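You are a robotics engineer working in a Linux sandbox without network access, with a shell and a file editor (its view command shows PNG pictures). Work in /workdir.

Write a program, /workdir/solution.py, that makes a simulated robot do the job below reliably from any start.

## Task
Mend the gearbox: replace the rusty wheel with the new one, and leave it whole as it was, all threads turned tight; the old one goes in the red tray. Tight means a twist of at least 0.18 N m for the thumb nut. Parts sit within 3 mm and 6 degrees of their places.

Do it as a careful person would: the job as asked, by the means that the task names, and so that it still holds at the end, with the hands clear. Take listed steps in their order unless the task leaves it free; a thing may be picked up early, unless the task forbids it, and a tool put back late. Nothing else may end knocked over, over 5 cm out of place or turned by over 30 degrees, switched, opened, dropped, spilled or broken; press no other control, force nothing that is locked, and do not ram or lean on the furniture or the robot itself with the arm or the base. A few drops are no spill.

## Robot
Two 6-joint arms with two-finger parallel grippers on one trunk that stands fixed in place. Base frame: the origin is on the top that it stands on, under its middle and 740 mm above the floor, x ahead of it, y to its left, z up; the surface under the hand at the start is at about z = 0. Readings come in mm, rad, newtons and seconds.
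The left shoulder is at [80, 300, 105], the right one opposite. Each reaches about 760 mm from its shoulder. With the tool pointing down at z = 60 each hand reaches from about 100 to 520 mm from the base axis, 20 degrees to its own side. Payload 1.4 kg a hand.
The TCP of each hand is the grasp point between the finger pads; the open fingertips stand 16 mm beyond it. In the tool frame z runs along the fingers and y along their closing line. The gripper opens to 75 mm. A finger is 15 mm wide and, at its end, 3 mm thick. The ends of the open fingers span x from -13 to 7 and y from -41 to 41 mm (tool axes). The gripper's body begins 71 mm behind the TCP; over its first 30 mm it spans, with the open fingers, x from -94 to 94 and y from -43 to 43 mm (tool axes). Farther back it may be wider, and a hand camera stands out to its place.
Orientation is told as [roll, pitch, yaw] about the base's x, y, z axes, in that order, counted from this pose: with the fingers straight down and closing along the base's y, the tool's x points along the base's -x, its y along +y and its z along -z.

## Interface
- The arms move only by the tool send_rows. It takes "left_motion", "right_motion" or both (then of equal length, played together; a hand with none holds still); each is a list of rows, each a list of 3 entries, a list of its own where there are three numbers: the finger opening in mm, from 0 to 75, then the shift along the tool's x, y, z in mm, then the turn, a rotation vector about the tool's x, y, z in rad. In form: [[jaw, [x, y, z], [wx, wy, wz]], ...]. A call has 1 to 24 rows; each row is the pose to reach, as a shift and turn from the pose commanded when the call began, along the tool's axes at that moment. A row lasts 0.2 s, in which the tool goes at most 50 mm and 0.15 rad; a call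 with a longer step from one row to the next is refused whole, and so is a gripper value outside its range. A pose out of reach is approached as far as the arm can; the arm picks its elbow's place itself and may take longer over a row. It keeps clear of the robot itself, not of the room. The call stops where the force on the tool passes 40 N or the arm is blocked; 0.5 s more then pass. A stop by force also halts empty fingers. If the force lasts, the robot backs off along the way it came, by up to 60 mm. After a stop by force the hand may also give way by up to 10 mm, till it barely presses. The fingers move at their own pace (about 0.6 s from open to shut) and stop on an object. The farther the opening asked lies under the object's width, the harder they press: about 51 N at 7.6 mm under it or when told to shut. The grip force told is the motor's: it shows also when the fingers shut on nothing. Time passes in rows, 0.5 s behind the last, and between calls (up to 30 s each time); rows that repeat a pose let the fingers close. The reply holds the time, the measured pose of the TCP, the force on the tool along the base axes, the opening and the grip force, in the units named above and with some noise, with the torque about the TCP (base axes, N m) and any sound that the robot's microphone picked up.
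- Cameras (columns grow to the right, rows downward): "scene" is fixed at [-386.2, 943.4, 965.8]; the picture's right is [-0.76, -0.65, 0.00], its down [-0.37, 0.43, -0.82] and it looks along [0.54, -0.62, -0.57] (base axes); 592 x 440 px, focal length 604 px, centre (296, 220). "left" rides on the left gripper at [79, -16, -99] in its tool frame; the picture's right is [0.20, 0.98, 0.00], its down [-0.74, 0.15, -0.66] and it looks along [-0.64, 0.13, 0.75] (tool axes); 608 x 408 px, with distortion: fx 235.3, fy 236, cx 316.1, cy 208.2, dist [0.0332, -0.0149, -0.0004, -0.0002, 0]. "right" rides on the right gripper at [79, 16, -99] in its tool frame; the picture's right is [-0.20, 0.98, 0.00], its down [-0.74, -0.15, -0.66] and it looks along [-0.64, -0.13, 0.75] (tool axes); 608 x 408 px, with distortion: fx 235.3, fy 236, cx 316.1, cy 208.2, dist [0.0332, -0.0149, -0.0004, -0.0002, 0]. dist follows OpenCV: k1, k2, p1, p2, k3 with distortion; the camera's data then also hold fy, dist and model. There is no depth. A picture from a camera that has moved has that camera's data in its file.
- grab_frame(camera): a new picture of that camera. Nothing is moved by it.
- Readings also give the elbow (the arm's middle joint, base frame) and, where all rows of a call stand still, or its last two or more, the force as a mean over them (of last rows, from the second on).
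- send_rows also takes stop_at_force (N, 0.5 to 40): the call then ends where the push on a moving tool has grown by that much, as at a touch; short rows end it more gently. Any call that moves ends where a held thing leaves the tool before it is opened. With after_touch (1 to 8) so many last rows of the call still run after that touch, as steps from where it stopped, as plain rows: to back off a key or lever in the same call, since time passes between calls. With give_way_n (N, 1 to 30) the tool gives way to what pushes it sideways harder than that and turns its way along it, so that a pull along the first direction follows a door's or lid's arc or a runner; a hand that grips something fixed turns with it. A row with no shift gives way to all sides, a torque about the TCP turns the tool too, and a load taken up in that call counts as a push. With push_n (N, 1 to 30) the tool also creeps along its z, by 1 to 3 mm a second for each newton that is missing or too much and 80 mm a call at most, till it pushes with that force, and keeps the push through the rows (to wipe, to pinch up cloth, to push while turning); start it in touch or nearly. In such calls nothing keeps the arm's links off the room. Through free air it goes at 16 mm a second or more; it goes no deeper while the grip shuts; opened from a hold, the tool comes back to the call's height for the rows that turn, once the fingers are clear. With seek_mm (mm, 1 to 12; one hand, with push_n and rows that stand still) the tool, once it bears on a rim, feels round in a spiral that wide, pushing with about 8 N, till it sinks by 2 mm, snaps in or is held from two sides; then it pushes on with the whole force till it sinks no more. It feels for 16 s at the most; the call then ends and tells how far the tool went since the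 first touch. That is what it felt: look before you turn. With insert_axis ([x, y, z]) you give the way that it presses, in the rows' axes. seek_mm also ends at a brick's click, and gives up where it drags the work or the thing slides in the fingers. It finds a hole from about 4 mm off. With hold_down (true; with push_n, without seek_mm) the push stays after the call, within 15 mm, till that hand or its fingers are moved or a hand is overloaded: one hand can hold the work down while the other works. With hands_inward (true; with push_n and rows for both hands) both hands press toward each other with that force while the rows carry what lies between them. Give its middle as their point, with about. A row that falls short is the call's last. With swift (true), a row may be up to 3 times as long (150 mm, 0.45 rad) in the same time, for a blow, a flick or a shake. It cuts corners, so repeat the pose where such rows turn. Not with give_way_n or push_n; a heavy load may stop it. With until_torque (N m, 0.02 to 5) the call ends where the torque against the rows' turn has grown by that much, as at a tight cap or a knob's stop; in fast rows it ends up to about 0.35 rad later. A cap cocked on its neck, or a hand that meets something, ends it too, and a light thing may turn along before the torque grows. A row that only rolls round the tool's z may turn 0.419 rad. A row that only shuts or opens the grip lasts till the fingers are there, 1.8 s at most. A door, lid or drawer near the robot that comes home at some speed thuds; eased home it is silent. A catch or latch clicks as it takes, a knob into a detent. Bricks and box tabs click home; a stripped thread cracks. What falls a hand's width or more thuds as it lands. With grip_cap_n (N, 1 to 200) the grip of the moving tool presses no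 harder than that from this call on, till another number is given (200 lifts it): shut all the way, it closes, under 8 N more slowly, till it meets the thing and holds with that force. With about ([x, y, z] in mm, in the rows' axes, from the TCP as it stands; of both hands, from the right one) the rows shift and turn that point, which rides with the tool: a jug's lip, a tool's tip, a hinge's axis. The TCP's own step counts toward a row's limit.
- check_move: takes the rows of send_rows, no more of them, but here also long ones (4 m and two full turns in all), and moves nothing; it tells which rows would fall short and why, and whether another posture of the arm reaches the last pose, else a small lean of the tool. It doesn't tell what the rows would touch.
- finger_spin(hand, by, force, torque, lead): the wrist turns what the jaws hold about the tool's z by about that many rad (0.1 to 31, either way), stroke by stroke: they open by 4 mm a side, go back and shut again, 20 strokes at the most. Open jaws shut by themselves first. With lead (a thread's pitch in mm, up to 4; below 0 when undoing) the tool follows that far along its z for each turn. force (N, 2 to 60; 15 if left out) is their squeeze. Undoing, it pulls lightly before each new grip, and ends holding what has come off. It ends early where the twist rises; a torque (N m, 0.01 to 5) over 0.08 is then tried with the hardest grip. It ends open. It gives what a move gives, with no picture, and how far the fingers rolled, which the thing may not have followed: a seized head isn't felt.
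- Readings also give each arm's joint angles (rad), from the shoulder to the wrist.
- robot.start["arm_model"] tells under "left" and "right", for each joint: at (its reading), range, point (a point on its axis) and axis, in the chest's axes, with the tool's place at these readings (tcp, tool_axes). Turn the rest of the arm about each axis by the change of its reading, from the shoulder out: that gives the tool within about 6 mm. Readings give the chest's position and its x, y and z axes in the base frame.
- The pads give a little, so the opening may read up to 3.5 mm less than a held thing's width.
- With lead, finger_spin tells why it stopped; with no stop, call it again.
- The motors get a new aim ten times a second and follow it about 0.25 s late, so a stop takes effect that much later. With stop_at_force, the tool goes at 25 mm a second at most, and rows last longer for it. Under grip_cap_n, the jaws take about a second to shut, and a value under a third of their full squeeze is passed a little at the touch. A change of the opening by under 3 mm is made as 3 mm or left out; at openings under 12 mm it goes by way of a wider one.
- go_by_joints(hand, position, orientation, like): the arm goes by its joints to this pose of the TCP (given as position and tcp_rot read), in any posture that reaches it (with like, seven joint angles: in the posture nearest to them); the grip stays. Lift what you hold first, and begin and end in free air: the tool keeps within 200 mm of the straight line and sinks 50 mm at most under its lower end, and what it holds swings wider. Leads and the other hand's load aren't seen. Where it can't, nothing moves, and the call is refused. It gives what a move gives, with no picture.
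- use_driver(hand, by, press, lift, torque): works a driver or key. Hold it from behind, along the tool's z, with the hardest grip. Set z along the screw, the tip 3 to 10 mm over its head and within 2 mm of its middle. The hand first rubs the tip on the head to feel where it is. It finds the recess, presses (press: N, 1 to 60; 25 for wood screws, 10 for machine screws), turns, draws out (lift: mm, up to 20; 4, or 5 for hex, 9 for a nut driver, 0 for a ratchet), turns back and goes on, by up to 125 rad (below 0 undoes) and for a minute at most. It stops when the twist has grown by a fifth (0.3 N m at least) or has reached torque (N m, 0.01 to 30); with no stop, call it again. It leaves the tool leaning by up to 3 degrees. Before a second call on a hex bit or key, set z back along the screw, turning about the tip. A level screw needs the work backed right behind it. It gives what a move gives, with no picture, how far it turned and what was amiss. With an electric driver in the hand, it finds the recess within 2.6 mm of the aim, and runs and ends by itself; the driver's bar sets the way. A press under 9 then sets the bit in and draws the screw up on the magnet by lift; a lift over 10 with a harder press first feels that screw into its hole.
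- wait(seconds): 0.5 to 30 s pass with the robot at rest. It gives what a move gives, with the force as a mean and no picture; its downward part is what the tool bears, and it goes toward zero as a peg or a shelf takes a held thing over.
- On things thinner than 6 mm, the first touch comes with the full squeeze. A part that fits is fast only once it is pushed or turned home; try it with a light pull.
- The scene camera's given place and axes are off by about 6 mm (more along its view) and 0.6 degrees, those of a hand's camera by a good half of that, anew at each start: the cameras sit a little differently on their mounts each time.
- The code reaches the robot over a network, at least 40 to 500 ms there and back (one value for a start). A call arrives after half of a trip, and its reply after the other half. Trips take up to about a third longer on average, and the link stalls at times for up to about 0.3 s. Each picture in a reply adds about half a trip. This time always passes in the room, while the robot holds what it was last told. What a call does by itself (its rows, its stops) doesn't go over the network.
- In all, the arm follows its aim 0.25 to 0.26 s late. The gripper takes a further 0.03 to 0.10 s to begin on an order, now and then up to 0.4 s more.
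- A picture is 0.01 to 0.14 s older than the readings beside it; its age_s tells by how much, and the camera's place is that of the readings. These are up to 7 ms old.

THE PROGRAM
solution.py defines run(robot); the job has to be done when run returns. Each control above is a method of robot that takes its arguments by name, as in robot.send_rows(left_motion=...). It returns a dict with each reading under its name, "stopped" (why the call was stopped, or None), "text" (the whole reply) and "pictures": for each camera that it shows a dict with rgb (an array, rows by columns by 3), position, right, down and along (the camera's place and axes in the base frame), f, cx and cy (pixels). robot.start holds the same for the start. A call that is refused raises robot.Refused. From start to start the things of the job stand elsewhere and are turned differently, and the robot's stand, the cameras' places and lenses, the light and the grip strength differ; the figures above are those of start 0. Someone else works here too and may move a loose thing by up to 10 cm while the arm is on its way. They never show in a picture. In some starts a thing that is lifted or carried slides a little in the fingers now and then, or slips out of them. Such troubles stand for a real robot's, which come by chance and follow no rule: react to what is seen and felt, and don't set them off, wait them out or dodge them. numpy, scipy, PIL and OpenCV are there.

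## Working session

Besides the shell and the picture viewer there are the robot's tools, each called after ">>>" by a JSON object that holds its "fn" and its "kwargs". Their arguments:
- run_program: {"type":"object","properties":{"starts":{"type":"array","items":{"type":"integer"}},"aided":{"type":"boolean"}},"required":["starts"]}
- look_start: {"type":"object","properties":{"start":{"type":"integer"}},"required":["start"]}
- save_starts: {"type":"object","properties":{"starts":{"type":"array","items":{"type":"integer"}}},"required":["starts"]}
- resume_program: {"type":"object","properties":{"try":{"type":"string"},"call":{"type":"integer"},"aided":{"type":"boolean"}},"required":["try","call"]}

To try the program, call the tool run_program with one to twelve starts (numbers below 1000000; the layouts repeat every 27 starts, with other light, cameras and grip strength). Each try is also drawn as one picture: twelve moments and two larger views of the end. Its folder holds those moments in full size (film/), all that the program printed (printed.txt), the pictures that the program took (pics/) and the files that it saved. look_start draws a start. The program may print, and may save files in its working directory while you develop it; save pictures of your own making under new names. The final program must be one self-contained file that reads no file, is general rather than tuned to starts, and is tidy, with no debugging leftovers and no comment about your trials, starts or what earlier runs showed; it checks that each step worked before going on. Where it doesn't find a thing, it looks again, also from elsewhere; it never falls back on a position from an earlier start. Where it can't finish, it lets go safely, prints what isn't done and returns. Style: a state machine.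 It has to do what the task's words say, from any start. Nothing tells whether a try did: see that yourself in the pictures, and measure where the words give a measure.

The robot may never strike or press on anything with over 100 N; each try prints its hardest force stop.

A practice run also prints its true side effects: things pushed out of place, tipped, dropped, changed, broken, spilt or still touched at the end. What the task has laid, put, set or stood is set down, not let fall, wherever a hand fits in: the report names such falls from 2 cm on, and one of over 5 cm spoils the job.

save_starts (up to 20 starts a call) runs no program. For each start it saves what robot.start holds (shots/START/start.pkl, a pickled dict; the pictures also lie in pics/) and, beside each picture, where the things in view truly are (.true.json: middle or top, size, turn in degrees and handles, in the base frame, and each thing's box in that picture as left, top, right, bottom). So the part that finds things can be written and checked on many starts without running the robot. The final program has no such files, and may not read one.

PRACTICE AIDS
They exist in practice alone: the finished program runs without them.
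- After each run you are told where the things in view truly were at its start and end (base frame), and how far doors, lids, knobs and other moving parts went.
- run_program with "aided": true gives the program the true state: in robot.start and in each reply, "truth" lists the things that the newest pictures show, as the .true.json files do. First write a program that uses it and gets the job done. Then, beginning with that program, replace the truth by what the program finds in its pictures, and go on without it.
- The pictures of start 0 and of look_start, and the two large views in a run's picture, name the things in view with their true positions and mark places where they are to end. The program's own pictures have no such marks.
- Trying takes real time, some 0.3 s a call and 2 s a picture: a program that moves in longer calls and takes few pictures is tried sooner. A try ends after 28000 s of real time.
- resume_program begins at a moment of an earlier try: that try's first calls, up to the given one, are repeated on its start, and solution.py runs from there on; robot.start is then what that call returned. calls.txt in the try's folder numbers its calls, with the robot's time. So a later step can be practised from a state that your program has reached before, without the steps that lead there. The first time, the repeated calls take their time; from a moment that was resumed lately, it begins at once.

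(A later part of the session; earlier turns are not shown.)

```bash
cd /workdir; cat src/40_vision.py; cat dev/map.py; cat dev/lab.py; cat dev/mk.sh; ls dev
```

```text
# ---------------------------------------------------------------- pictures

HUES = {   # ranges of warmth, greenness and brightness
    "wood": ((0.14, 0.6), (-0.025, 0.11), (-9, 9)),
    "grey": ((-0.25, 0.14), (-0.07, 0.07), (-9, 9)),
    "dark": ((-0.25, 0.14), (-0.07, 0.07), (-9, 0.05)),
    "rust": ((0.45, 1.1), (-0.16, -0.015), (-9, 9)),
    "red": ((0.45, 9), (-9, -0.16), (-9, 9)),
}


class Picture:
    """A picture, its lens, and the pose of its camera."""

    def __init__(self, data):
        rgb = np.asarray(data["rgb"])
        self.height, self.width = rgb.shape[:2]
        self.focal = np.array([data["f"], data.get("fy", data["f"])], float)
        self.centre = np.array([data["cx"], data["cy"]]) - 0.5
        self.lens = np.array(data.get("dist", np.zeros(5)), float)
        self.image = cv2.GaussianBlur(rgb.astype(np.float32), (0, 0), 0.6)
        axes = np.array([data["right"], data["down"], data["along"]], float).T
        self.camera = frame(proper(axes), data["position"])
        self.free_rows = self.height
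        self.own = []

    @cached_property
    def tint(self):
        """Warmth and greenness against the grey of the gripper, and brightness against the whole picture."""
        light = np.log(cv2.GaussianBlur(self.image, (0, 0), 0.8) + 6)
        red, green, blue = light.transpose(2, 0, 1)
        warm, lush, bright = red - blue, green - (red + blue) / 2, light.mean(-1)
        gripper = np.s_[330:, 200:420]
        return (warm - np.median(warm[gripper]), lush - np.median(lush[gripper]),
                bright - np.median(bright[:self.free_rows]))

    def hue(self, *names):
        """For each pixel, from 0 to 1, how well it has one of these colours."""
        def within(limits):
            return np.prod([np.clip(0.5 + np.minimum(value - low, high - value) / soft, 0, 1)
                            for value, (low, high), soft in zip(self.tint, limits, (0.08, 0.03, 0.3))], 0)
        return np.max([within(HUES[name]) for name in names], 0)

    def covered(self, things, above=0):
        """The pixels that the hand or one of these (shape, pose) pairs may cover, with its pieces above a height."""
        mask = np.zeros((self.height, self.width), np.uint8)
        mask[self.free_rows:] = 1
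        for shape, pose in [*self.own, *things]:
            for rings in shape.hulls:
                local = apply(inverse(self.camera) @ pose, np.vstack(rings))
                if local[:, 2].min() > 10 and apply(pose, rings[1])[:, 2].max() > above:
                    cv2.fillConvexPoly(mask, cv2.convexHull(self.pixels(local).clip(-3000, 3000).astype(np.int32)), 1)
        return cv2.dilate(mask, np.ones((7, 7), np.uint8)).astype(np.float32)

    def pixels(self, points):
        """Pixels of points given in the camera's frame."""
        x = points[..., :2] / np.maximum(points[..., 2:], 1.0)
        r = np.minimum((x * x).sum(-1, keepdims=True), 3.0)
        k1, k2, p1, p2 = self.lens[:4]
        bent = x * (1 + k1 * r + k2 * r * r) + 2 * x[..., :1] * x[..., 1:] * [p1, p2] + (r + 2 * x * x) * [p2, p1]
        return bent * self.focal + self.centre

    def project(self, points):
        return self.pixels(apply(inverse(self.camera), points))

    def holds(self, uv, margin=3):
        return ((uv > margin).all(-1) & (uv[..., 0] < self.width - 1 - margin)
                & (uv[..., 1] < self.free_rows - 1 - margin))

    def sample(self, uv, image=None):
        uv = uv.astype(np.float32)
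        return cv2.remap(self.image if image is None else image, uv[..., 0], uv[..., 1],
                         cv2.INTER_LINEAR, borderMode=cv2.BORDER_REPLICATE)

    def outline(self, points, tangents):
        """Pixels of edge points in the camera's frame, and the edges' normals in the picture."""
        uv = self.pixels(points)
        t = unit(self.pixels(points + 0.1 * tangents) - uv)
        return uv, np.stack([t[..., 1], -t[..., 0]], -1)

    def edges(self, uv, normal, reach, keep=3):
        """Offsets along the normals and strengths of the best few edges near each pixel."""
        steps = np.arange(-reach - 1, reach + 1.01, 0.5)
        line = uv[:, None] + steps[:, None] * normal[:, None]
        along = (normal[:, ::-1] * [-1, 1])[:, None]
        profile = sum(self.sample(line + k * along) for k in (-1, 0, 1)) / 3
        slope = np.sqrt(((profile[:, 2:] - profile[:, :-2]) ** 2).mean(-1)) * self.holds(line[:, 1:-1], 0)
        a, b, c = slope[:, :-2], slope[:, 1:-1], slope[:, 2:]
        peak = np.where((b > a) & (b >= c), b, 0)
        place = steps[2:-2] + np.clip(0.25 * (c - a) / np.maximum(2 * b - a - c, 1e-6), -0.5, 0.5)
        best = np.argsort(-peak, 1)[:, :keep]
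        return np.take_along_axis(place, best, 1), np.take_along_axis(peak, best, 1)

    def sees(self, points, others=()):
        """Which points of the base frame are in the picture and behind none of the (shape, pose) pairs."""
        local = apply(inverse(self.camera), points)
        seen = self.holds(self.pixels(local)) & (local[:, 2] > 20)
        for shape, pose in [*self.own, *others]:
            back = inverse(pose)
            seen[seen] = ~shape.hides(apply(back, points[seen]), apply(back, self.camera[:3, 3]), 0.3)
        return seen

    def visible(self, shape, pose, others=()):
        """The rows of a shape's table that show in the picture."""
        eye = apply(inverse(pose), self.camera[:3, 3])
        rows = shape.table[shape.facing(eye)]
        rows = rows[self.sees(apply(pose, rows[:, :3]), others)]
        return rows[~shape.hides(rows[:, :3], eye, -0.3)]


FINE = ((4, 2.0), (3, 1.1), (2, 0.7))
WIDE = ((9, 4.5), (6, 3.0)) + FINE


def nearest_edges(places, strengths, guess, width):
    weight = strengths / (strengths + 6) * (strengths > 2) * np.exp(-0.5 * ((places - guess[:, None]) / width) ** 2)
    best = weight.argmax(1)[:, None]
    return np.take_along_axis(places, best, 1)[:, 0], np.take_along_axis(weight, best, 1)[:, 0]


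def align(picture, rows_at, pose, slack, stages=FINE, prior=None):
    """Moves a pose till the edges that rows_at(pose) lists lie on the picture's edges.

    slack says how far the pose may stray from the prior (shift and turn in the prior's own axes).
    Returns the pose and the share of the edges that were found.
    """
    prior = pose if prior is None else prior
    stiff = np.diag(1 / np.array(slack, float) ** 2)
    to_camera, share = inverse(picture.camera), 0.0
    axes = to_camera[:3, :3] @ prior[:3, :3]
    for reach, width in stages:
        rows = rows_at(pose)
        if len(rows) < 12:
            return pose, 0.0
        seen = to_camera @ pose
        uv, normal = picture.outline(apply(seen, rows[:, :3]), rows[:, 3:6] @ seen[:3, :3].T)
        places, strengths = picture.edges(uv, normal, reach)
        for _ in range(5):
            seen = to_camera @ pose
            points = apply(seen, rows[:, :3])
            now = picture.pixels(points)
            off = ((now - uv) * normal).sum(1)
            place, weight = nearest_edges(places, strengths, off, width)
            weight = weight * rows[:, 13]
            pull = np.stack([((picture.pixels(points + 0.01 * e) - now) * normal).sum(1) * 100 for e in np.eye(3)], 1)
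            J = np.c_[pull @ axes, np.cross(points - seen[:3, 3], pull) @ axes]
            strayed = (gap(prior, pose).reshape(2, 3) @ prior[:3, :3]).ravel()
            step = np.linalg.solve(J.T @ (J * weight[:, None]) + stiff,
                                   J.T @ (weight * (place - off)) - stiff @ strayed)
            pose = nudged(pose, (step.reshape(2, 3) @ prior[:3, :3].T).ravel())
        share = weight.sum() / rows[:, 13].sum()
    return pose, share


def scatter(score, pose, spread, seed, count=1200, rounds=7):
    """Cross-entropy search about a pose for the best score(rotations, places)."""
    random, spread = np.random.default_rng(seed), np.array(spread, float)
    mean, cov = np.zeros(6), np.diag(spread ** 2)
    for _ in range(rounds):
        X = random.multivariate_normal(mean, cov, count)
        value = score(pose[:3, :3] @ Rotation.from_rotvec(X[:, 3:]).as_matrix(), apply(pose, X[:, :3]))
        best = X[np.argsort(0.002 * ((X / spread) ** 2).sum(1) - value)[:count // 25]]
        mean, cov = best.mean(0), 0.85 * np.cov(best.T) + 0.15 * cov
    return pose @ frame(rodrigues(mean[3:]), mean[:3])


def plate_probes():
    """Points of the gearbox's frame, and weights: above zero where its blue plate shows, below zero round that."""
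    x, y = (lattice(np.arange(-11, 12), np.arange(-8, 9)) * 12.0 @ rot_z(0.03)[:2, :2]).T
    block, label = (abs(x) < 90) & (abs(y) < 34), (abs(x) < 55) & (abs(y + 56) < 9)
    blue = (abs(x) < 120) & (abs(y) < 75) & ~block & ~label & ~((abs(x) < 34) & (y > 0))
    return np.c_[x, y, np.where(block, 27, 10)], np.where(blue, 1 / blue.sum(), -1 / (~blue).sum())


def plate_guesses(picture, carried):
    """Rough poses of the gearbox, from the blue of its plate."""
    blue = np.where(picture.covered(carried), 0.35, np.clip((-0.12 - picture.tint[0]) / 0.2, 0, 1))
    blue, (probes, weights) = cv2.GaussianBlur(blue.astype(np.float32), (0, 0), 2.5), plate_probes()

    def score(R, p):
        uv = picture.project(np.einsum("...ij,pj->...pi", R, probes) + p[:, None])
        return np.where(picture.holds(uv), picture.sample(uv, blue), 0.35) @ weights

    spots, yaws = lattice(np.arange(120, 460, 20), np.arange(-320, 280, 20), [0]), np.arange(36) * np.pi / 18
    scores = np.array([score(rot_z(yaw), spots) for yaw in yaws])
    for seed in range(6):
        k, spot = np.unravel_index(scores.argmax(), scores.shape)
        scores[np.ix_(abs(wrap(yaws - yaws[k])) < 0.3, norm(spots - spots[spot]) < 30)] = -1
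        yield scatter(score, flat(*spots[spot], yaws[k]), [16, 16, 12, 0.07, 0.07, 0.1], seed, 900, 9)


class Finder:
    """Looks in a picture for a shape of some colours, past the things that are known to be there."""

    def __init__(self, picture, shape, hues, known):
        self.picture, self.shape = picture, shape
        self.unseen = picture.covered(known)
        self.hue = cv2.GaussianBlur(picture.hue(*hues), (0, 0), 1.2)

    def scorer(self, near):
        """Tells for poses near this one by how much more the colours fill the outline than what is round it."""
        inside, around = self.shape.probes
        eye = apply(inverse(near), self.picture.camera[:3, 3])
        around = around[~self.shape.hides(around + 2 * (around - eye), eye, 3)][:50]

        def score(R, p):
            shares = []
            for probes, blank in ((inside, 0.6), (around, 0.25)):
                uv = self.picture.project(np.einsum("...ij,pj->...pi", R, probes) + p[:, None])
                seen = self.picture.holds(uv) * (1 - self.picture.sample(uv, self.unseen))
                shares.append((seen * self.picture.sample(uv, self.hue) + (1 - seen) * blank).mean(1))
            return shares[0] - 0.8 * shares[1]
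        return score

    def score(self, pose):
        return self.scorer(pose)(pose[:3, :3], pose[None, :3, 3])[0]

    def guesses(self, spots, stances, count=7):
        """The likeliest poses, of those with one of the stances at one of a grid of spots."""
        uv = self.picture.project(spots + 6 * UP)
        spots = spots[self.picture.holds(uv) & (self.picture.sample(uv, self.hue - self.unseen) > 0.4)]
        scores = np.zeros((len(stances), len(spots)))
        _, patch = np.unique((spots / 90).round(), axis=0, return_inverse=True)
        for members in (patch.ravel() == k for k in np.unique(patch)):
            for i, T in enumerate(stances):
                score = self.scorer(shifted(T, spots[members].mean(0)))
                scores[i, members] = score(T[:3, :3], spots[members] + T[:3, 3])
        for _ in range(count):
            if scores.max(initial=0) < 0.25:
                return
            stance, spot = np.unravel_index(scores.argmax(), scores.shape)
            similar = [norm(gap(T, stances[stance])[3:]) < 0.6 for T in stances]
            scores[np.ix_(similar, norm(spots - spots[spot]) < 18)] = 0
            pose = shifted(stances[stance], spots[spot])
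            pose = scatter(self.scorer(pose), pose, [4, 4, 0.3, 0.004, 0.004, 0.12], 0, 300, 4)
            if self.picture.holds(self.picture.project(apply(pose, self.shape.skin))).mean() > 0.85:
                yield pose


# map.py dir:number ... : the table map at that look, with true things
exec(open('/workdir/dev/lab.py').read())
def table_map(d,n,sc=1.0):
    fs=sorted(glob.glob(f'/workdir/runs/{d}/look_*.pkl')); f=[f for f in fs if int(f[-8:-4])<=n][-1]; D=pickle.load(open(f,'rb')); E=D['extra']
    bare=np.unpackbits(E['bare'])[:101*241].reshape(101,241)
    im=cv2.cvtColor(cv2.resize(bare[::-1,::-1]*150+40,None,fx=3,fy=3,interpolation=cv2.INTER_NEAREST),cv2.COLOR_GRAY2BGR)
    px=lambda p:(int((600-p[1])/5*3+1),int((500-p[0])/5*3+1))
    for y in (300,-300):
        for r in (205,450): cv2.circle(im,px((60,y)),int(r*.6),(255,120,0),1)
    cv2.circle(im,px((0,0)),int(170*.6),(0,0,255),1); cv2.rectangle(im,px((120,-405)),px((390,470)),(0,0,255),1)
    if E['box'] is not None: cv2.polylines(im,[np.array([px(p) for p in apply(E['box'],[(-120,-75,0),(120,-75,0),(120,75,0),(-120,75,0)])])],True,(0,255,0),1)
    for q in E['parts']:
        if q['lying'] is not None: cv2.putText(im,q['name'][:5],px(q['lying'][:2,3]),0,.4,(0,255,255),1)
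    cv2.putText(im,f'{d} {f[-8:-4]}',(4,14),0,.5,(0,255,255),1); return im
if __name__=='__main__': tile([table_map(a.split(':')[0],int(a.split(':')[1])) for a in sys.argv[1:]],2)
exec(open('/workdir/dev/core.py').read())
def load_look(f):
    D=pickle.load(open(f,'rb')); p=Picture(D['data']); p.rgb=np.asarray(D['data']['rgb']); p.D=D; p.n=int(f[-8:-4]); p.file=f
    if D['side']!='scene':
        p.free_rows=GRIPPER_ROW; p.camera=D['tool']@D['C']; p.own=[(finger_shape(round(D["opening"])),D['tool'])]; p.tool=D['tool']
    return p
def looks(d,*sel):
    fs=sorted(glob.glob(f'/workdir/runs/{d}/look_*.pkl'))
    if sel: fs=[f for f in fs if any((s[0]<=int(f[-8:-4])<=s[1]) if isinstance(s,tuple) else s==int(f[-8:-4]) for s in sel)]
    return [load_look(f) for f in fs]
def draw(pic,items,sc=3,box=None,gam=0.75,rad=18,label=None):
    im=(255*(pic.rgb[:,:,::-1]/255.)**gam).astype(np.uint8)
    im=cv2.resize(im,None,fx=sc,fy=sc,interpolation=cv2.INTER_CUBIC)
    for uv,col in items:
        for p in uv:
            if np.isfinite(p).all() and abs(p).max()<2000: cv2.circle(im,(int(((p[0]+.5)*sc-.5)*16),int(((p[1]+.5)*sc-.5)*16)),rad,col,-1,cv2.LINE_AA,4)
    if box is not None:
        box=np.clip(box,0,[pic.width,pic.height]*2); im=im[int(box[1]*sc):int(box[3]*sc),int(box[0]*sc):int(box[2]*sc)].copy()
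    if im.size==0: im=np.zeros((20,20,3),np.uint8)
    cv2.putText(im,label or str(getattr(pic,'n','')),(4,14),0,0.5,(0,255,255),1)
    return im
def show(pic,shape,T,sc=4,half=55,others=(),**k):
    r=pic.visible(shape,T,others); uv=pic.project(apply(T,r[:,:3])); c=uv.mean(0) if len(uv) else pic.project(T[:3,3]); h=np.broadcast_to(half,2)
    return draw(pic,[(uv,(0,255,0))],sc,np.r_[c-h,c+h].round(),**k)
def tile(ims,nc,out='/tmp/g.png'):
    H=max(i.shape[0] for i in ims); W=max(i.shape[1] for i in ims)
    ims=[np.pad(i,((0,H-i.shape[0]),(0,W-i.shape[1]),(0,0))) for i in ims]
    while len(ims)%nc: ims.append(ims[0]*0)
    cv2.imwrite(out,np.vstack([np.hstack(ims[i:i+nc]) for i in range(0,len(ims),nc)]))
def bundle(build,PAR,data,fixed=(),sched=((3,1.5),(3,1),(2,.7),(2,.6)),prior=0.3):
    """data: dicts pic,T,(others,damp,build)"""
    names=[k for k in PAR if k not in fixed]; P0=dict(PAR); PAR=dict(PAR)
    for reach,sig in sched:
        cache={}; M=[]
        for d in data:
            b=d.get('build',build)
            if b not in cache:
                S=b(PAR); A=S.table; dP=[]
                for k in names:
                    q=dict(PAR); q[k]+=1e-3; B=b(q).table
                    dP.append((B[:,:3]-A[:,:3])*1e3 if len(B)==len(A) else A[:,:3]*0)
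                S.table=np.c_[A,np.arange(len(A))]; cache[b]=(S,np.stack(dP,-1))
            S,dP=cache[b]; pic=d['pic']; rows=pic.visible(S,d['T'],d.get('others',())); seen=inverse(pic.camera)@d['T']
            uv,n=pic.outline(apply(seen,rows[:,:3]),rows[:,3:6]@seen[:3,:3].T)
            M.append((rows,dP[rows[:,14].astype(int)],uv,n)+pic.edges(uv,n,reach))
        x=np.zeros(len(names))
        for it in range(5):
            H=np.eye(len(names))*prior; b=-prior*(x+np.array([PAR[k]-P0[k] for k in names])); keep=[]; ee=[]
            for d,(rows,dP,uv,n,off,st) in zip(data,M):
                T=d['T']; pic=d['pic']; P=apply(T,rows[:,:3]+dP@x); cur=pic.project(P); res=((cur-uv)*n).sum(1)
                o,w=nearest_edges(off,st,res,sig); w=w*rows[:,13]
                g=np.stack([((pic.project(P+0.01*e)-cur)*n).sum(1)*100 for e in np.eye(3)],1); c=T[:3,3]
                Jp=np.c_[g,np.cross(P-c,g)]; Jm=np.einsum('ni,nik->nk',g@T[:3,:3],dP); r=o-res
                Hp=np.linalg.inv(Jp.T@(Jp*w[:,None])+np.diag(d.get('damp',[.01]*3+[100]*3))); Hpm=Jp.T@(Jm*w[:,None]); bp=Jp.T@(w*r)
                H+=Jm.T@(Jm*w[:,None])-Hpm.T@Hp@Hpm; b+=Jm.T@(w*r)-Hpm.T@Hp@bp; keep.append((Hp,Hpm,bp)); ee.append(np.sqrt((w*r*r).sum()/w.sum())); d['q']=w.sum()/rows[:,13].sum()
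            dx=np.linalg.solve(H,b); x+=dx
            for d,(Hp,Hpm,bp) in zip(data,keep): d['T']=nudged(d['T'],Hp@(bp-Hpm@dx))
        for k,v in zip(names,x): PAR[k]+=v
        print(reach,sig,'rms',np.mean(ee).round(3),'q',np.mean([d['q'] for d in data]).round(3))
    print({k:round(float(v),2) for k,v in PAR.items()})
    return PAR
#!/bin/sh
cd /workdir; cat src/[1-9]*.py dev/dbg.py $1 > solution.py; python3 -m py_compile solution.py
an1.py
ba0.py
ba1.pkl
ba1.py
core.py
crop.py
dbg.py
dlab.py
drops.py
e1.py
e2.py
e3.py
e4.py
e5.py
ed.py
fing.pkl
fing.py
fing2.py
geo.py
grid.py
kin.py
lab.py
lg.sh
lib0.py
lib1.py
looks.py
m3.py
map.py
mk.sh
mkheld.py
model1.py
ov.py
plays.py
pm.py
rep.py
resc.py
resc2.py
rum.py
rum1.py
rum2.py
selfcol.py
slip.py
survey_only.py
swing.py
tbox.py
theld.py
tip.py
tipper.py
true_drops.pkl
truthheld.py
vis.py
x1.py
x2.py
x3.py
x4.py
x5.py
```

```bash
cd /workdir; cat src/50_arm.py; cat src/30_parts.py
```

```text
# ---------------------------------------------------------------- arms

class Trouble(Exception):
    """A step did not work."""


FAULTS = (Trouble, ArithmeticError, LookupError, ValueError, cv2.error)   # a fit to a bad picture may fail, too


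# The hand camera in the left tool's frame, and the outline that the left hand's fingers show it
# (side, then corners with the fingers shut). The right hand is their mirror image.
CAMERA = frame(proper(np.array([[0.2030, -0.7385, -0.6430], [0.9792, 0.1532, 0.1332], [0.0, -0.6567, 0.7541]])),
               (79.0, -16.35, -99.1))
FINGER_OUTLINE = (
    (-1, [(5.87, -24.71, -53.04), (6.09, -16.62, -34.23), (6.01, -7.04, -11.36), (5.74, -4.63, 2.72),
          (5.81, -2.18, 16.06), (3.74, -0.09, 18.61), (-5.07, 0.41, 16.49), (-18.12, 0.43, 1.17),
          (-54.31, -2.08, -39.07)]),
    (1, [(-42.81, 2.23, -25.54), (-18.03, 0.63, 1.99), (-5.31, 0.6, 15.91), (5.09, 0.58, 15.82),
         (6.01, 2.99, 15.7), (5.66, 5.62, 2.95), (6.0, 7.8, -11.27), (5.74, 23.5, -48.02), (4.42, 24.84, -59.47)]))
# Sections of a finger: z, the x of its far side, its thickness.
FINGER_SECTIONS = ((-70, -75, 25), (-52, -62, 25), (-31, -46, 16), (-11, -31, 8), (3, -18, 5.5), (16, -6, 3.2))
FINGER_NEAR, OPEN = 6.2, 75.0
PAD = 8.0           # the middle of the pads lies this far beyond the TCP
GRIPPER_ROW = 292   # the gripper's body fills a hand's picture from here down


@lru_cache(None)
def finger_shape(opening):
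    s, half = Shape(), opening / 2
    for side in (-1, 1):
        s.loft([(rect(far - 1, FINGER_NEAR + 0.7, *sorted([side * half, side * (half + thick + 1)])), z + 0.7)
                for z, far, thick in FINGER_SECTIONS], [0] * len(FINGER_SECTIONS), 0)
    return s


def hand_points(opening):
    return np.vstack([finger_shape(round(opening)).skin, np.c_[circle(100), np.full(24, -71)]])


class Chain:
    """An arm's kinematics."""

    def __init__(self, model, chest):
        self.used = [i for i, axis in enumerate(model["axis"]) if np.any(axis)]
        self.axes = unit(np.array(model["axis"], float)[self.used])
        self.points = np.array(model["point"], float)[self.used] + chest
        self.at, self.range = np.array(model["at"])[self.used], np.array(model["range"])[self.used]
        self.tool = frame(proper(np.array(model["tool_axes"]).T), np.array(model["tcp"]) + chest)
        self.foot = self.points[0, :2]

    def solve(self, q):
        """The tool's pose and its Jacobian."""
        R, p, axes, points = np.eye(3), np.zeros(3), [], []
        for axis, point, angle in zip(self.axes, self.points, q - self.at):
            axes.append(R @ axis)
            points.append(R @ point + p)
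            R = R @ rodrigues(axis * angle)
            p = points[-1] - R @ point
        T = frame(R, p) @ self.tool
        return T, np.vstack([np.cross(axes, T[:3, 3] - np.array(points)).T, np.array(axes).T])

    def pose(self, q):
        return self.solve(q)[0]

    def bearing(self, point):
        return np.arctan2(*(point[:2] - self.foot)[::-1])

    def joints(self, goal):
        """Joint angles for a pose, within their ranges or not; None if there are none."""
        q = np.array([self.bearing(goal[:3, 3]) * self.axes[0, 2], 0.3, 1.7, 1.1, 1.57, 0.0])
        T, J = self.solve(q)
        q[5] = gap(T, goal)[3:] @ J[3:, 5]
        scale = np.array([1, 1, 1, 200, 200, 200.0])
        for _ in range(30):
            T, J = self.solve(q)
            error, J = gap(T, goal) * scale, J * scale[:, None]
            if norm(error) < 0.01:
                return q
            step = np.linalg.solve(J.T @ J + 10 * np.eye(6), J.T @ error)
            q = q + step * min(1, 0.4 / abs(step).max())
        return None

    def room(self, q):
        """How far the joints are from the nearest end of their ranges, or from a stretched elbow."""
        return min((q - self.range[:, 0]).min(), (self.range[:, 1] - q).min(), q[2] - 0.3)


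class Hand:
    """One arm. Poses in and out are true ones; the motors' angles differ from them by offsets."""

    def __init__(self, link, side):
        self.link, self.side = link, side
        start = link.robot.start
        self.chain = Chain(link.models[side], np.array(start["chest position"]))
        self.mirror = np.diag([1.0, 1.0 if side == "left" else -1.0, 1.0])
        self.camera = frame(self.mirror) @ CAMERA @ np.diag([self.mirror[1, 1], 1, 1, 1])
        self.offsets, self.calibrated, self.load = np.zeros(6), False, None
        self.aim, self.adrift, self.stopped, self.shunned = self.read_pose(), True, False, []
        self.jaw = min(self.opening, OPEN)

    def reading(self, name):
        return self.link.last[f"{self.side}_{name}"]

    @property
    def opening(self):
        return self.reading("opening")

    def read_pose(self):
        return frame(Rotation.from_euler("xyz", self.reading("tcp_rot")).as_matrix() @ DOWN, self.reading("position"))

    def read_joints(self):
        q = np.array(self.reading("joint angles"))[self.chain.used]
        T, J = self.chain.solve(q)
        return q + 0.7 * np.linalg.solve(J, gap(T, self.read_pose()))

    def pose(self):
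        return self.chain.pose(self.read_joints() + self.offsets)

    def motors(self, pose):
        q = self.chain.joints(pose)
        return None if q is None else q - self.offsets

    def room(self, pose):
        q = self.motors(pose)
        return -1.0 if q is None else self.chain.room(q)

    def radius(self, pose):
        return norm(pose[:2, 3] - self.chain.foot)

    def roll(self, pose):
        return wrap(heading_of(pose) - self.chain.bearing(pose[:3, 3]))

    def reaches(self, pose):
        """Is the pose within the joints' ranges, off the robot itself, and none that the arm has failed to get to?"""
        q = self.motors(pose)
        shunned = any(norm(gap(pose, T) * [1, 1, 0.3, 99, 99, 99]) < 25 for T in self.shunned)
        if q is None or self.chain.room(q) < 0.05 or shunned:
            return False
        T = self.chain.pose(q)
        lean = T[:2, 2] @ unit(T[:2, 3] - self.chain.foot)
        nearest = 174 + 105 * lean - 25 * abs(np.sin(self.roll(T))) - 0.5 * np.clip(T[2, 3] - 60, 0, 40)
        across = T[1, 3] * self.mirror[1, 1] < -150 or norm(T[:2, 3] - self.chain.foot * [1, -1]) < 230
        return nearest < self.radius(T) < 620 and norm(T[:2, 3]) > 125 and not across

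    def strain(self, pose):
        """How awkward a pose is for this arm."""
        radius = self.radius(pose)
        return 0.2 * self.roll(pose) ** 2 + 3 * tilt_of(pose) + max(0, radius - 330, 220 - radius) / 100

    def leaned(self, pose):
        """The pose, with the fingers leant outward as far as it takes to reach it."""
        outward = unit(pose[:2, 3] - self.chain.foot)
        for angle in np.arange(0, 0.8, 0.05):
            tried = turned(pose, angle * np.array([outward[1], -outward[0], 0]), pose[:3, 3])
            if self.room(tried) > 0.02:
                return tried
        raise Trouble(f"the {self.side} hand can't reach")

    def way(self, start, goal):
        """Poses from one to another, round the trunk and the arm's foot and within the turn of its wrist."""
        ends = np.array([[*T[:3, 3], self.roll(T), *rotvec(rot_z(-heading_of(T)) @ T[:3, :3] @ DOWN)]
                         for T in (start, goal)])
        span, poses = ends[1] - ends[0], []
        for row in np.linspace(*ends, 2 + int(max(norm(span[:2]) / 25, abs(span[3]) / 0.2))):
            for centre, wide in ((np.zeros(2), 190), (self.chain.foot, 210)):
                out = row[:2] - centre
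                row[:2] = centre + unit(out) * max(norm(out), min(wide, *norm(ends[:, :2] - centre)))
            poses.append(frame(rot_z(self.chain.bearing(row) + row[3]) @ rodrigues(row[4:]) @ DOWN, row[:3]))
        return poses

    def play(self, aims, jaw=None, **options):
        """Sends the motors through these poses. Returns False if the arm stopped short."""
        jaws = np.broadcast_to(self.jaw if jaw is None else jaw, len(aims)).astype(float)
        for i in range(0, len(aims), 24):
            steps = [inverse(self.aim) @ aim for aim in aims[i:i + 24]]
            rows = [[float(j), s[:3, 3].tolist(), rotvec(s[:3, :3]).tolist()] for j, s in zip(jaws[i:], steps)]
            self.jaw = rows[-1][0]
            reply = self.link.call("send_rows", **{f"{self.side}_motion": rows}, **options)
            last = aims[i:i + 24][-1]
            self.aim = frame(proper(last[:3, :3]), last[:3, 3])
            self.stopped = bool(reply["stopped"]) or "out of reach" in reply["text"]
            if self.stopped:
                self.aim, self.adrift = self.read_pose(), True
            self.check_load()
            if self.stopped:
                return False
        return True

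    def anchor(self):
        """Rows count from the motors' aim, which a stop leaves only roughly known. This sets it outright."""
        if self.adrift:
            angles = Rotation.from_matrix(self.aim[:3, :3] @ DOWN).as_euler("xyz")
            with suppress(Trouble):
                self.link.call("go_by_joints", hand=self.side, position=self.aim[:3, 3].tolist(),
                               orientation=angles.tolist(), like=self.reading("joint angles"))
                self.adrift = False

    def check_load(self):
        part = self.load
        if part and self.opening < part.width - 5:
            part.lose(self.pose() @ part.held)
            part.fallen = True
            raise Trouble(f"the {part.name} has slipped out")

    def glide(self, *aims, pace=30.0, rest=1, **options):
        """In straight lines through these poses of the motors."""
        rows = []
        for start, aim in zip([self.aim, *aims], aims):
            way = gap(start, aim)
            n = int(np.ceil(max(norm(way[:3]) / pace, norm(way[3:]) / 0.14, 1e-3)))
            rows += [nudged(start, way * i / n) for i in range(1, n + 1)]
        return self.play(rows + rows[-1:] * rest, **options)

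    def aim_for(self, pose):
        q = self.motors(pose)
        if q is None:
            raise Trouble(f"the {self.side} hand can't reach")
        return self.chain.pose(np.clip(q, self.chain.range[:, 0] + 0.012, self.chain.range[:, 1] - 0.012))

    def move(self, pose, **options):
        return self.glide(self.aim_for(pose), **options)

    def shift(self, step, **options):
        """Moves by a shift from where the motors aim, and so keeps what friction and load take off."""
        now = self.pose()
        return self.glide(nudged(self.aim, gap(self.aim_for(now), self.aim_for(shifted(now, step)))), **options)

    def settle(self, pose, within=0.6, depth=1.0, angle=0.016, tries=8):
        """Works against the joints' friction till the hand is at the pose."""
        goal, boost, before = self.aim_for(pose), 1.0, None
        for _ in range(tries):
            error = gap(self.chain.pose(self.read_joints()), goal)
            if norm(error[:2]) < within and abs(error[2]) < depth and norm(error[3:]) < angle:
                return True
            stuck = before is not None and norm(error[:3] - before) < 0.35 * norm(before)
            boost, before = min(boost * 1.5, 2.0) if stuck else 0.85, error[:3]
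            step = np.r_[error[:3] * min(boost, max(1.0, 1.6 / norm(error[:3]))), 0.7 * error[3:]]
            if norm(gap(goal, nudged(self.aim, step))[:3]) > 15 or not self.glide(nudged(self.aim, step), rest=0):
                break
        return False

    def lead(self):
        """How far the motors aim above the hand, which tells how hard it pulls or pushes."""
        return self.aim[2, 3] - self.read_pose()[2, 3]

    def wiggle(self, radius, twist):
        """Circles out and in again, with a twist to and fro."""
        t = np.linspace(0, 1, 25)[1:]
        size, phase = np.minimum(1, np.minimum(2.5 * t, 4 * (1 - t))), 2 * np.pi * 3.7 * t
        steps = np.c_[radius * np.cos(phase), radius * np.sin(phase), np.zeros((24, 3)), twist * np.sin(0.62 * phase)]
        return self.play([nudged(self.aim, step) for step in steps * size[:, None]])

    def roll_span(self, point):
        """The least and the greatest heading of the upright tool at a point."""
        ends = []
        for step in (-0.1, 0.1):
            heading = self.chain.bearing(point)
            while self.room(pointing(point, heading + step)) > 0.06 and abs(heading - self.chain.bearing(point)) < 2.8:
                heading += step
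            ends.append(heading)
        return ends

    def twirl(self, point, start, end, rise=0.0, **options):
        """Rolls the upright tool about the vertical through a point, from one heading to another."""
        shares = np.linspace(0, 1, 2 + int(abs(end - start) / 0.135))
        poses = [pointing(point + UP * rise * t, start + (end - start) * t) for t in shares]
        return self.glide(*map(self.aim_for, poses), rest=0, **options)

    def grip(self, jaw, **options):
        return self.play([self.aim] * 2, jaw, **options)

    def look(self):
        picture = Picture(self.link.call("grab_frame", camera=self.side)["pictures"][self.side])
        picture.free_rows = GRIPPER_ROW
        self.place_camera(picture)
        return picture

    def place_camera(self, picture):
        tool = self.pose()
        picture.camera, picture.own = tool @ self.camera, [(finger_shape(round(self.opening)), tool)]

    def find_camera(self):
        """Finds how the camera sits on the hand, from the outline of the open fingers."""
        picture, outline = self.look(), Shape()
        for side, corners in FINGER_OUTLINE:
            V = (np.array(corners) + [0, side * self.opening / 2, 0]) @ self.mirror
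            for a, b in zip(V, V[1:]):
                outline.edge(a, b, UP, UP, 1.0, max(1.0, norm(b - a) / 10))
        picture.camera, rows = self.camera, outline.table
        points = apply(inverse(self.camera), rows[:, :3])
        _, outward = picture.outline(points, rows[:, 3:6] @ self.camera[:3, :3] * self.mirror[1, 1])
        grid = lattice(*[np.arange(-15, 15.1, 1.5)] * 3)
        uv, light = picture.pixels(points + (grid @ self.camera[:3, :3])[:, None]), picture.image.max(-1) + 10
        contrast = np.log(picture.sample(uv + 2 * outward, light) / picture.sample(uv - 2 * outward, light))
        moved = frame(p=grid[np.clip(contrast, -0.5, 0.5).mean(1).argmax()])
        moved, share = align(picture, lambda _: rows, moved, [4, 4, 4, 0.006, 0.005, 0.005])
        if share > 0.5:
            self.camera = inverse(moved) @ self.camera
        return share > 0.5


class Link:
    """The robot and its newest readings."""

    def __init__(self, robot):
        self.robot, self.last, self.models = robot, dict(robot.start), robot.start["arm_model"]

    def call(self, name, **arguments):
        try:
            reply = getattr(self.robot, name)(**arguments)
        except self.robot.Refused as refusal:
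            raise Trouble(f"{name} was refused: {refusal}") from refusal
        self.last.update(reply)
        return reply

    def heard(self, sound):
        return sound in self.last["text"].partition("heard:")[2]


# ---------------------------------------------------------------- the gearbox and its parts

STUDS, AXLE, SHAFT, KNOB = (-74.0, 74.0), -21.25, 21.25, (-21.3, -25.9)
TOOTH = np.pi / 6
THREAD = 1.25


def housing_shape():
    s = Shape()
    s.prism(rect(-119.5, 119.5, -74.4, 74.4), 0, 10.6, foot=0.5, step=4)
    s.mark(rect(-55.3, 55.3, -65.3, -46.9), 10.6, step=4)
    s.prism(rounded(rect(-89.8, 89.8, -33.8, 33.8), 13), 10.6, 27.2, foot=0.3, step=4)
    s.prism(rect(-12.7, 12.7, 33.8, 149.8), 18, 23.3, foot=0, step=4)
    s.prism(rect(-33.1, 33.1, 49.1, 66.8), 23.3, 27.6, foot=0)
    for x in (-25.1, 25.1):
        s.prism(circle(5.6, (x, 58), 12), 27.6, 31.1, foot=0)
    for x in STUDS:
        s.prism(circle(9.25, (x, 0), 16), 27.2, 41.6, foot=0.3, top=0.5, sides=0.5)
        s.loft([(circle(r, (x, 0), 12), z) for r, z in ((4, 41.6), (4, 57), (3.05, 58))], (0, 0, 1))
    return s.prism(circle(3.8, (AXLE, 0), 12), 27.2, 43, foot=0, top=0.5, sides=0.5)


def toothed_shape():
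    s = Shape().block(circle(17.2, n=12, phase=TOOTH / 2), 0, 11.1)
    flank = np.array([(17.2, -2.8), (21.3, -2.1), (23.7, -0.8), (23.7, 0.8), (21.3, 2.1), (17.2, 2.8)])
    teeth = [flank @ rot_z(k * TOOTH)[:2, :2].T for k in range(12)]
    s.mark(np.vstack(teeth), 11.1, step=2.5).mark(np.vstack(teeth), 0, step=2.5, face=-UP)
    return s.mark(circle(4.2, n=12), 0, face=-UP).guard(circle(23.7), 0, 11.1)


def wheel_shape():
    return toothed_shape().loft([(circle(r, n=16), z) for r, z in ((10.4, 11.1), (10.2, 32), (8.8, 34))], (0, 0.5, 0.5))


def brass_shape():
    s = toothed_shape().prism(circle(10.8, n=16), 11.1, 19.4, foot=0, top=0.5, sides=0.5)
    return s.prism(circle(5, n=12), 19.4, 35.5, foot=0, top=0.5, sides=0.5)


def cover_shape():
    s = Shape()
    outline = [(-90.1, -15.3), (-35.3, -38.2), (-7.3, -38.2), (90.1, -16.5), (90.1, 21.7), (-90.1, 21.7)]
    s.prism(rounded(outline, 7.3, 3), 0, 4.1, foot=0.5, step=4)
    for x, radius in ((STUDS[0], 4.45), (STUDS[1], 4.45), (AXLE, 11.1), (SHAFT, 11.1)):
        s.mark(circle(radius, (x, 0), 16), 4.1)
    s.prism(circle(8.8, KNOB, 16), 4.1, 19.5)
    return s.prism(circle(4.3, KNOB, 12), 19.5, 22, foot=0)


def nut_shape():
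    s = Shape().prism(circle(8, n=12), 0, 5.6, top=0.5, sides=0.5).prism(circle(14.6), 5.6, 17)
    return s.mark(circle(4.2, n=12), 17).mark(circle(4.2, n=12), 0, face=-UP)


def crank_shape():
    s = Shape().loft([(circle(r), z) for r, z in ((13.05, 0), (13.05, 24), (11.1, 26.2))], (1, 0.7, 0.5))
    s.prism(rect(-7.1, 7.1, 11, 103), 17, 23.2, step=4, sides=0)
    knob = ((7, 29), (14.65, 36.7), (14.65, 48.5), (10.65, 52.7))
    return s.loft([(circle(r, (0, 97.2), 16), z) for r, z in knob], (0, 0.5, 0.5, 1))


def tray_shape():
    s = Shape().mark(rounded(rect(-67.2, 67.2, -52.5, 52.5), 10), 31.5, step=6)
    for x0, x1, y0, y1 in ((-67, 67, -52, -48), (-67, 67, 48, 52), (-67, -63, -52, 52), (63, 67, -52, 52)):
        s.block(rect(x0, x1, y0, y1), 0, 31)
    return s.block(rect(-64, 64, -49, 49), 0, 4)


def pole_shape():
    return Shape().block(circle(55, n=12), 0, 90).block(circle(30, n=12), 90, 400)
```

```bash
cd /workdir; cat src/80_fit.py; ls runs | tail -40; ls shots | head -50; du -sh runs
```

```text
# ---------------------------------------------------------------- fitting parts

THREAD_START = 54.2   # height of a nut's underside where its thread takes
PRESS = 6.0           # how far under a part the motors aim to seat it
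TIGHT = 0.45          # N m as the motors tell it, which includes their friction


class Fitter(Handler):
    """Puts parts on their pins and works the thumb nuts."""

    def height_of(self, part):
        return self.pose_of(part)[2, 3]

    def line_up(self, part, seat, height):
        """Holds the part over its seat, by looks at both."""
        hand = part.hand

        def tool():
            return self.box @ raised(seat, height - seat[2, 3]) @ inverse(part.held)

        hand.move(tool(), pace=10)
        for _ in range(5):
            hand.settle(tool(), 0.35, 0.9, 0.006 if part is self.cover else 0.014)
            self.see_box(hand)
            error = gap(hand.pose(), tool())
            if norm(error[:2]) < 0.5 and abs(error[5]) < (0.007 if part is self.cover else 0.03):
                return
            if norm(error[:2]) > 8:
                raise Trouble("the gearbox has moved")

    def sink(self, part, floor):
        """Lowers a part till it stops, and wiggles it where it stops above the floor. True if it gets there."""
        hand, wiggles = part.hand, [4.0, 3.2, 2.4]
        for _ in range(24):
            before = self.height_of(part)
            hand.shift(-UP * np.clip(PRESS + hand.lead() + np.clip(before - floor, 0, 2), 0, 5), pace=2.5)
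            if before - self.height_of(part) > 0.4 or hand.lead() > 1 - PRESS:
                continue
            if self.height_of(part) < floor + min(3.0, (part.entry - floor) / 2):
                return True
            if not wiggles:
                break
            hand.wiggle(wiggles.pop(), 0.015 if part is self.cover else 0.06)
        return False

    def back_out(self, part, why):
        """Puts a part down on the table, so that the next try begins with a new grip."""
        self.park(part)
        raise Trouble(f"the {part.name} {why}")

    def insert(self, part, seat, floor):
        """Brings a held part down on its pin or pins."""
        hand = part.hand
        self.travel(hand, self.box @ raised(seat, 76 - seat[2, 3]) @ inverse(part.held))
        self.see_box(hand)
        for _ in range(3):
            self.line_up(part, seat, part.entry + 2.5)
            if self.sink(part, floor):
                return
            self.draw_up(part, part.entry + 5)
        self.back_out(part, "doesn't go on")

    def snap_home(self, part):
        """Pushes a push fit harder and harder till it snaps home, and eases off."""
        hand, home = part.hand, False
        while not (home or hand.stopped) and hand.reading("force")[2] < 32 and hand.lead() > -70:
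            hand.shift(-UP * 4, pace=2)
            home = self.link.heard("snap")
        hand.shift(UP * (-2.5 - hand.lead()), pace=10)
        if not home:
            self.draw_up(part, part.entry + 5)
            self.back_out(part, "doesn't snap home")

    def seat_for(self, part, seat):
        """Fetches a part for a seat, and returns that seat turned as suits the hand."""
        goal = self.fetch(part, lambda: part.alike(self.box @ seat))
        return inverse(self.box) @ goal

    def sits(self, part, picture):
        """Does the picture show the part in its seat?"""
        guesses = [raised(part.mounted, z) for z in (0, 3)]
        pose, share = self.fit_mounted(part, picture, guesses, [0.4, 0.4, 3, 0.01, 0.01, 0.05])
        return share > 0.28 and abs(pose[2, 3] - part.seat[2, 3]) < 2.2

    def check_seat(self, part, hand):
        for roll in (0.0, 0.7, -0.7, None):
            picture = self.sight_box(hand)
            if picture and self.sits(part, picture):
                return
            if roll is not None:
                self.view(hand, self.pose_of(part)[:3, 3], roll)
        raise Trouble(f"the {part.name} doesn't sit in its place")

    # -------- thumb nuts

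    def axis_of(self, nut):
        return apply(self.box @ nut.mounted, nut.pinches[0] + PAD * UP)

    def heading_in(self, hand, low, high):
        middle = (low + high) / 2
        return middle + wrap(heading_of(hand.pose()) - middle)

    def regrip(self, hand, nut, start, end):
        hand.grip(nut.jaw - 2)
        if not hand.twirl(self.axis_of(nut), start, end):
            raise Trouble("the hand was stopped beside a thumb nut")
        self.squeeze(hand, nut)

    def tug(self, hand):
        """Pulls lightly. Returns how far the hand has risen; 0, and goes back, if it is held."""
        aim, before = hand.aim, hand.pose()[2, 3]
        hand.shift(UP * (8.5 - hand.lead()), pace=4)
        if hand.pose()[2, 3] - before > 2.5:
            return hand.pose()[2, 3] - before
        hand.glide(aim)
        return 0.0

    def unscrew(self, nut):
        """Turns a nut till a light pull takes it off its stud."""
        hand = self.reach_for(nut, leans=(0.0,))
        low, high = hand.roll_span(self.axis_of(nut))
        heading, rise = self.heading_in(hand, low, high), (high - low) / (2 * np.pi) * THREAD
        for _ in range(18):
            self.regrip(hand, nut, heading, low)
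            step = min(rise, THREAD_START - nut.mounted[2, 3])
            if not hand.twirl(self.axis_of(nut), low, high, step):
                raise Trouble("a thumb nut doesn't turn")
            nut.mounted, heading = raised(nut.mounted, step), high
            if nut.mounted[2, 3] > THREAD_START - 0.7:
                aim, lifted = hand.aim, self.tug(hand)
                if lifted:
                    nut.mounted = raised(nut.mounted, lifted)
                    self.take(hand, nut)
                    if self.draw_up(nut, nut.entry + 6):
                        return
                    nut.place(mounted=raised(nut.seat, THREAD_START - nut.seat[2, 3]))
                    hand.glide(aim)
        raise Trouble("a thumb nut doesn't come off")

    def twist(self, hand):
        return hand.reading("moment")[2]

    def tighten(self, hand, nut, heading):
        """Small turns till the twist is enough. Returns the new heading and the greatest twist."""
        most = 0.0
        for count in range(12):
            hand.twirl(self.axis_of(nut), heading, heading - 0.06)
            heading, most = heading - 0.06, max(most, self.twist(hand))
            if most > TIGHT or (count > 3 and most < 0.17):
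                break
        return heading, most

    def screw_down(self, hand, nut):
        """Turns a gripped nut down its stud till it is tight, and lets go of it."""
        low, high = hand.roll_span(self.axis_of(nut))
        heading, slips = self.heading_in(hand, low, high), 0
        for _ in range(22):
            if heading - low < 1.0 or tilt_of(hand.pose()) > 0.07:
                self.regrip(hand, nut, heading, high)
                heading = high
            step = min((heading - low) / (2 * np.pi) * THREAD, nut.mounted[2, 3] - nut.seat[2, 3])
            press = 3.5 if nut.mounted[2, 3] > THREAD_START - 1.2 else 1.0
            ran = hand.twirl(self.axis_of(nut) - UP * press, heading, low, -step, until_torque=0.26)
            nut.mounted, heading = raised(nut.mounted, -step), self.heading_in(hand, low, high)
            if hand.opening < nut.width - 5:
                raise Trouble("the fingers have come off a thumb nut")
            if not ran or self.twist(hand) > 0.25:
                if heading - low < 0.8 or slips:
                    self.regrip(hand, nut, heading, low + 2)
                    heading = low + 2
                heading, twist = self.tighten(hand, nut, heading)
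                slips += twist > 0.75 * TIGHT
                if twist > TIGHT or slips > 2:
                    hand.grip(nut.jaw)
                    hand.shift(UP * 30, pace=12)
                    return
        raise Trouble("a thumb nut doesn't get tight")


026_start9
027_start100
027_start101
027_start102
027_start103
027_start104
027_start105
027_start106
027_start107
027_start108
027_start109
027_start110
027_start111
028_start109
029_start109
029_start13
029_start4
030_start109
030_start5
030_start6
030_start7
031_start109
031_start6
031_start8
032_start112
032_start113
032_start114
032_start115
032_start116
032_start117
032_start118
032_start119
032_start120
032_start121
032_start122
032_start123
033_start118
033_start119
033_start121
033_start122
0
1
10
11
12
13
14
15
16
17
18
19
2
20
21
22
23
24
25
26
27
28
29
3
4
5
54
55
6
7
8
9
11G	runs
```

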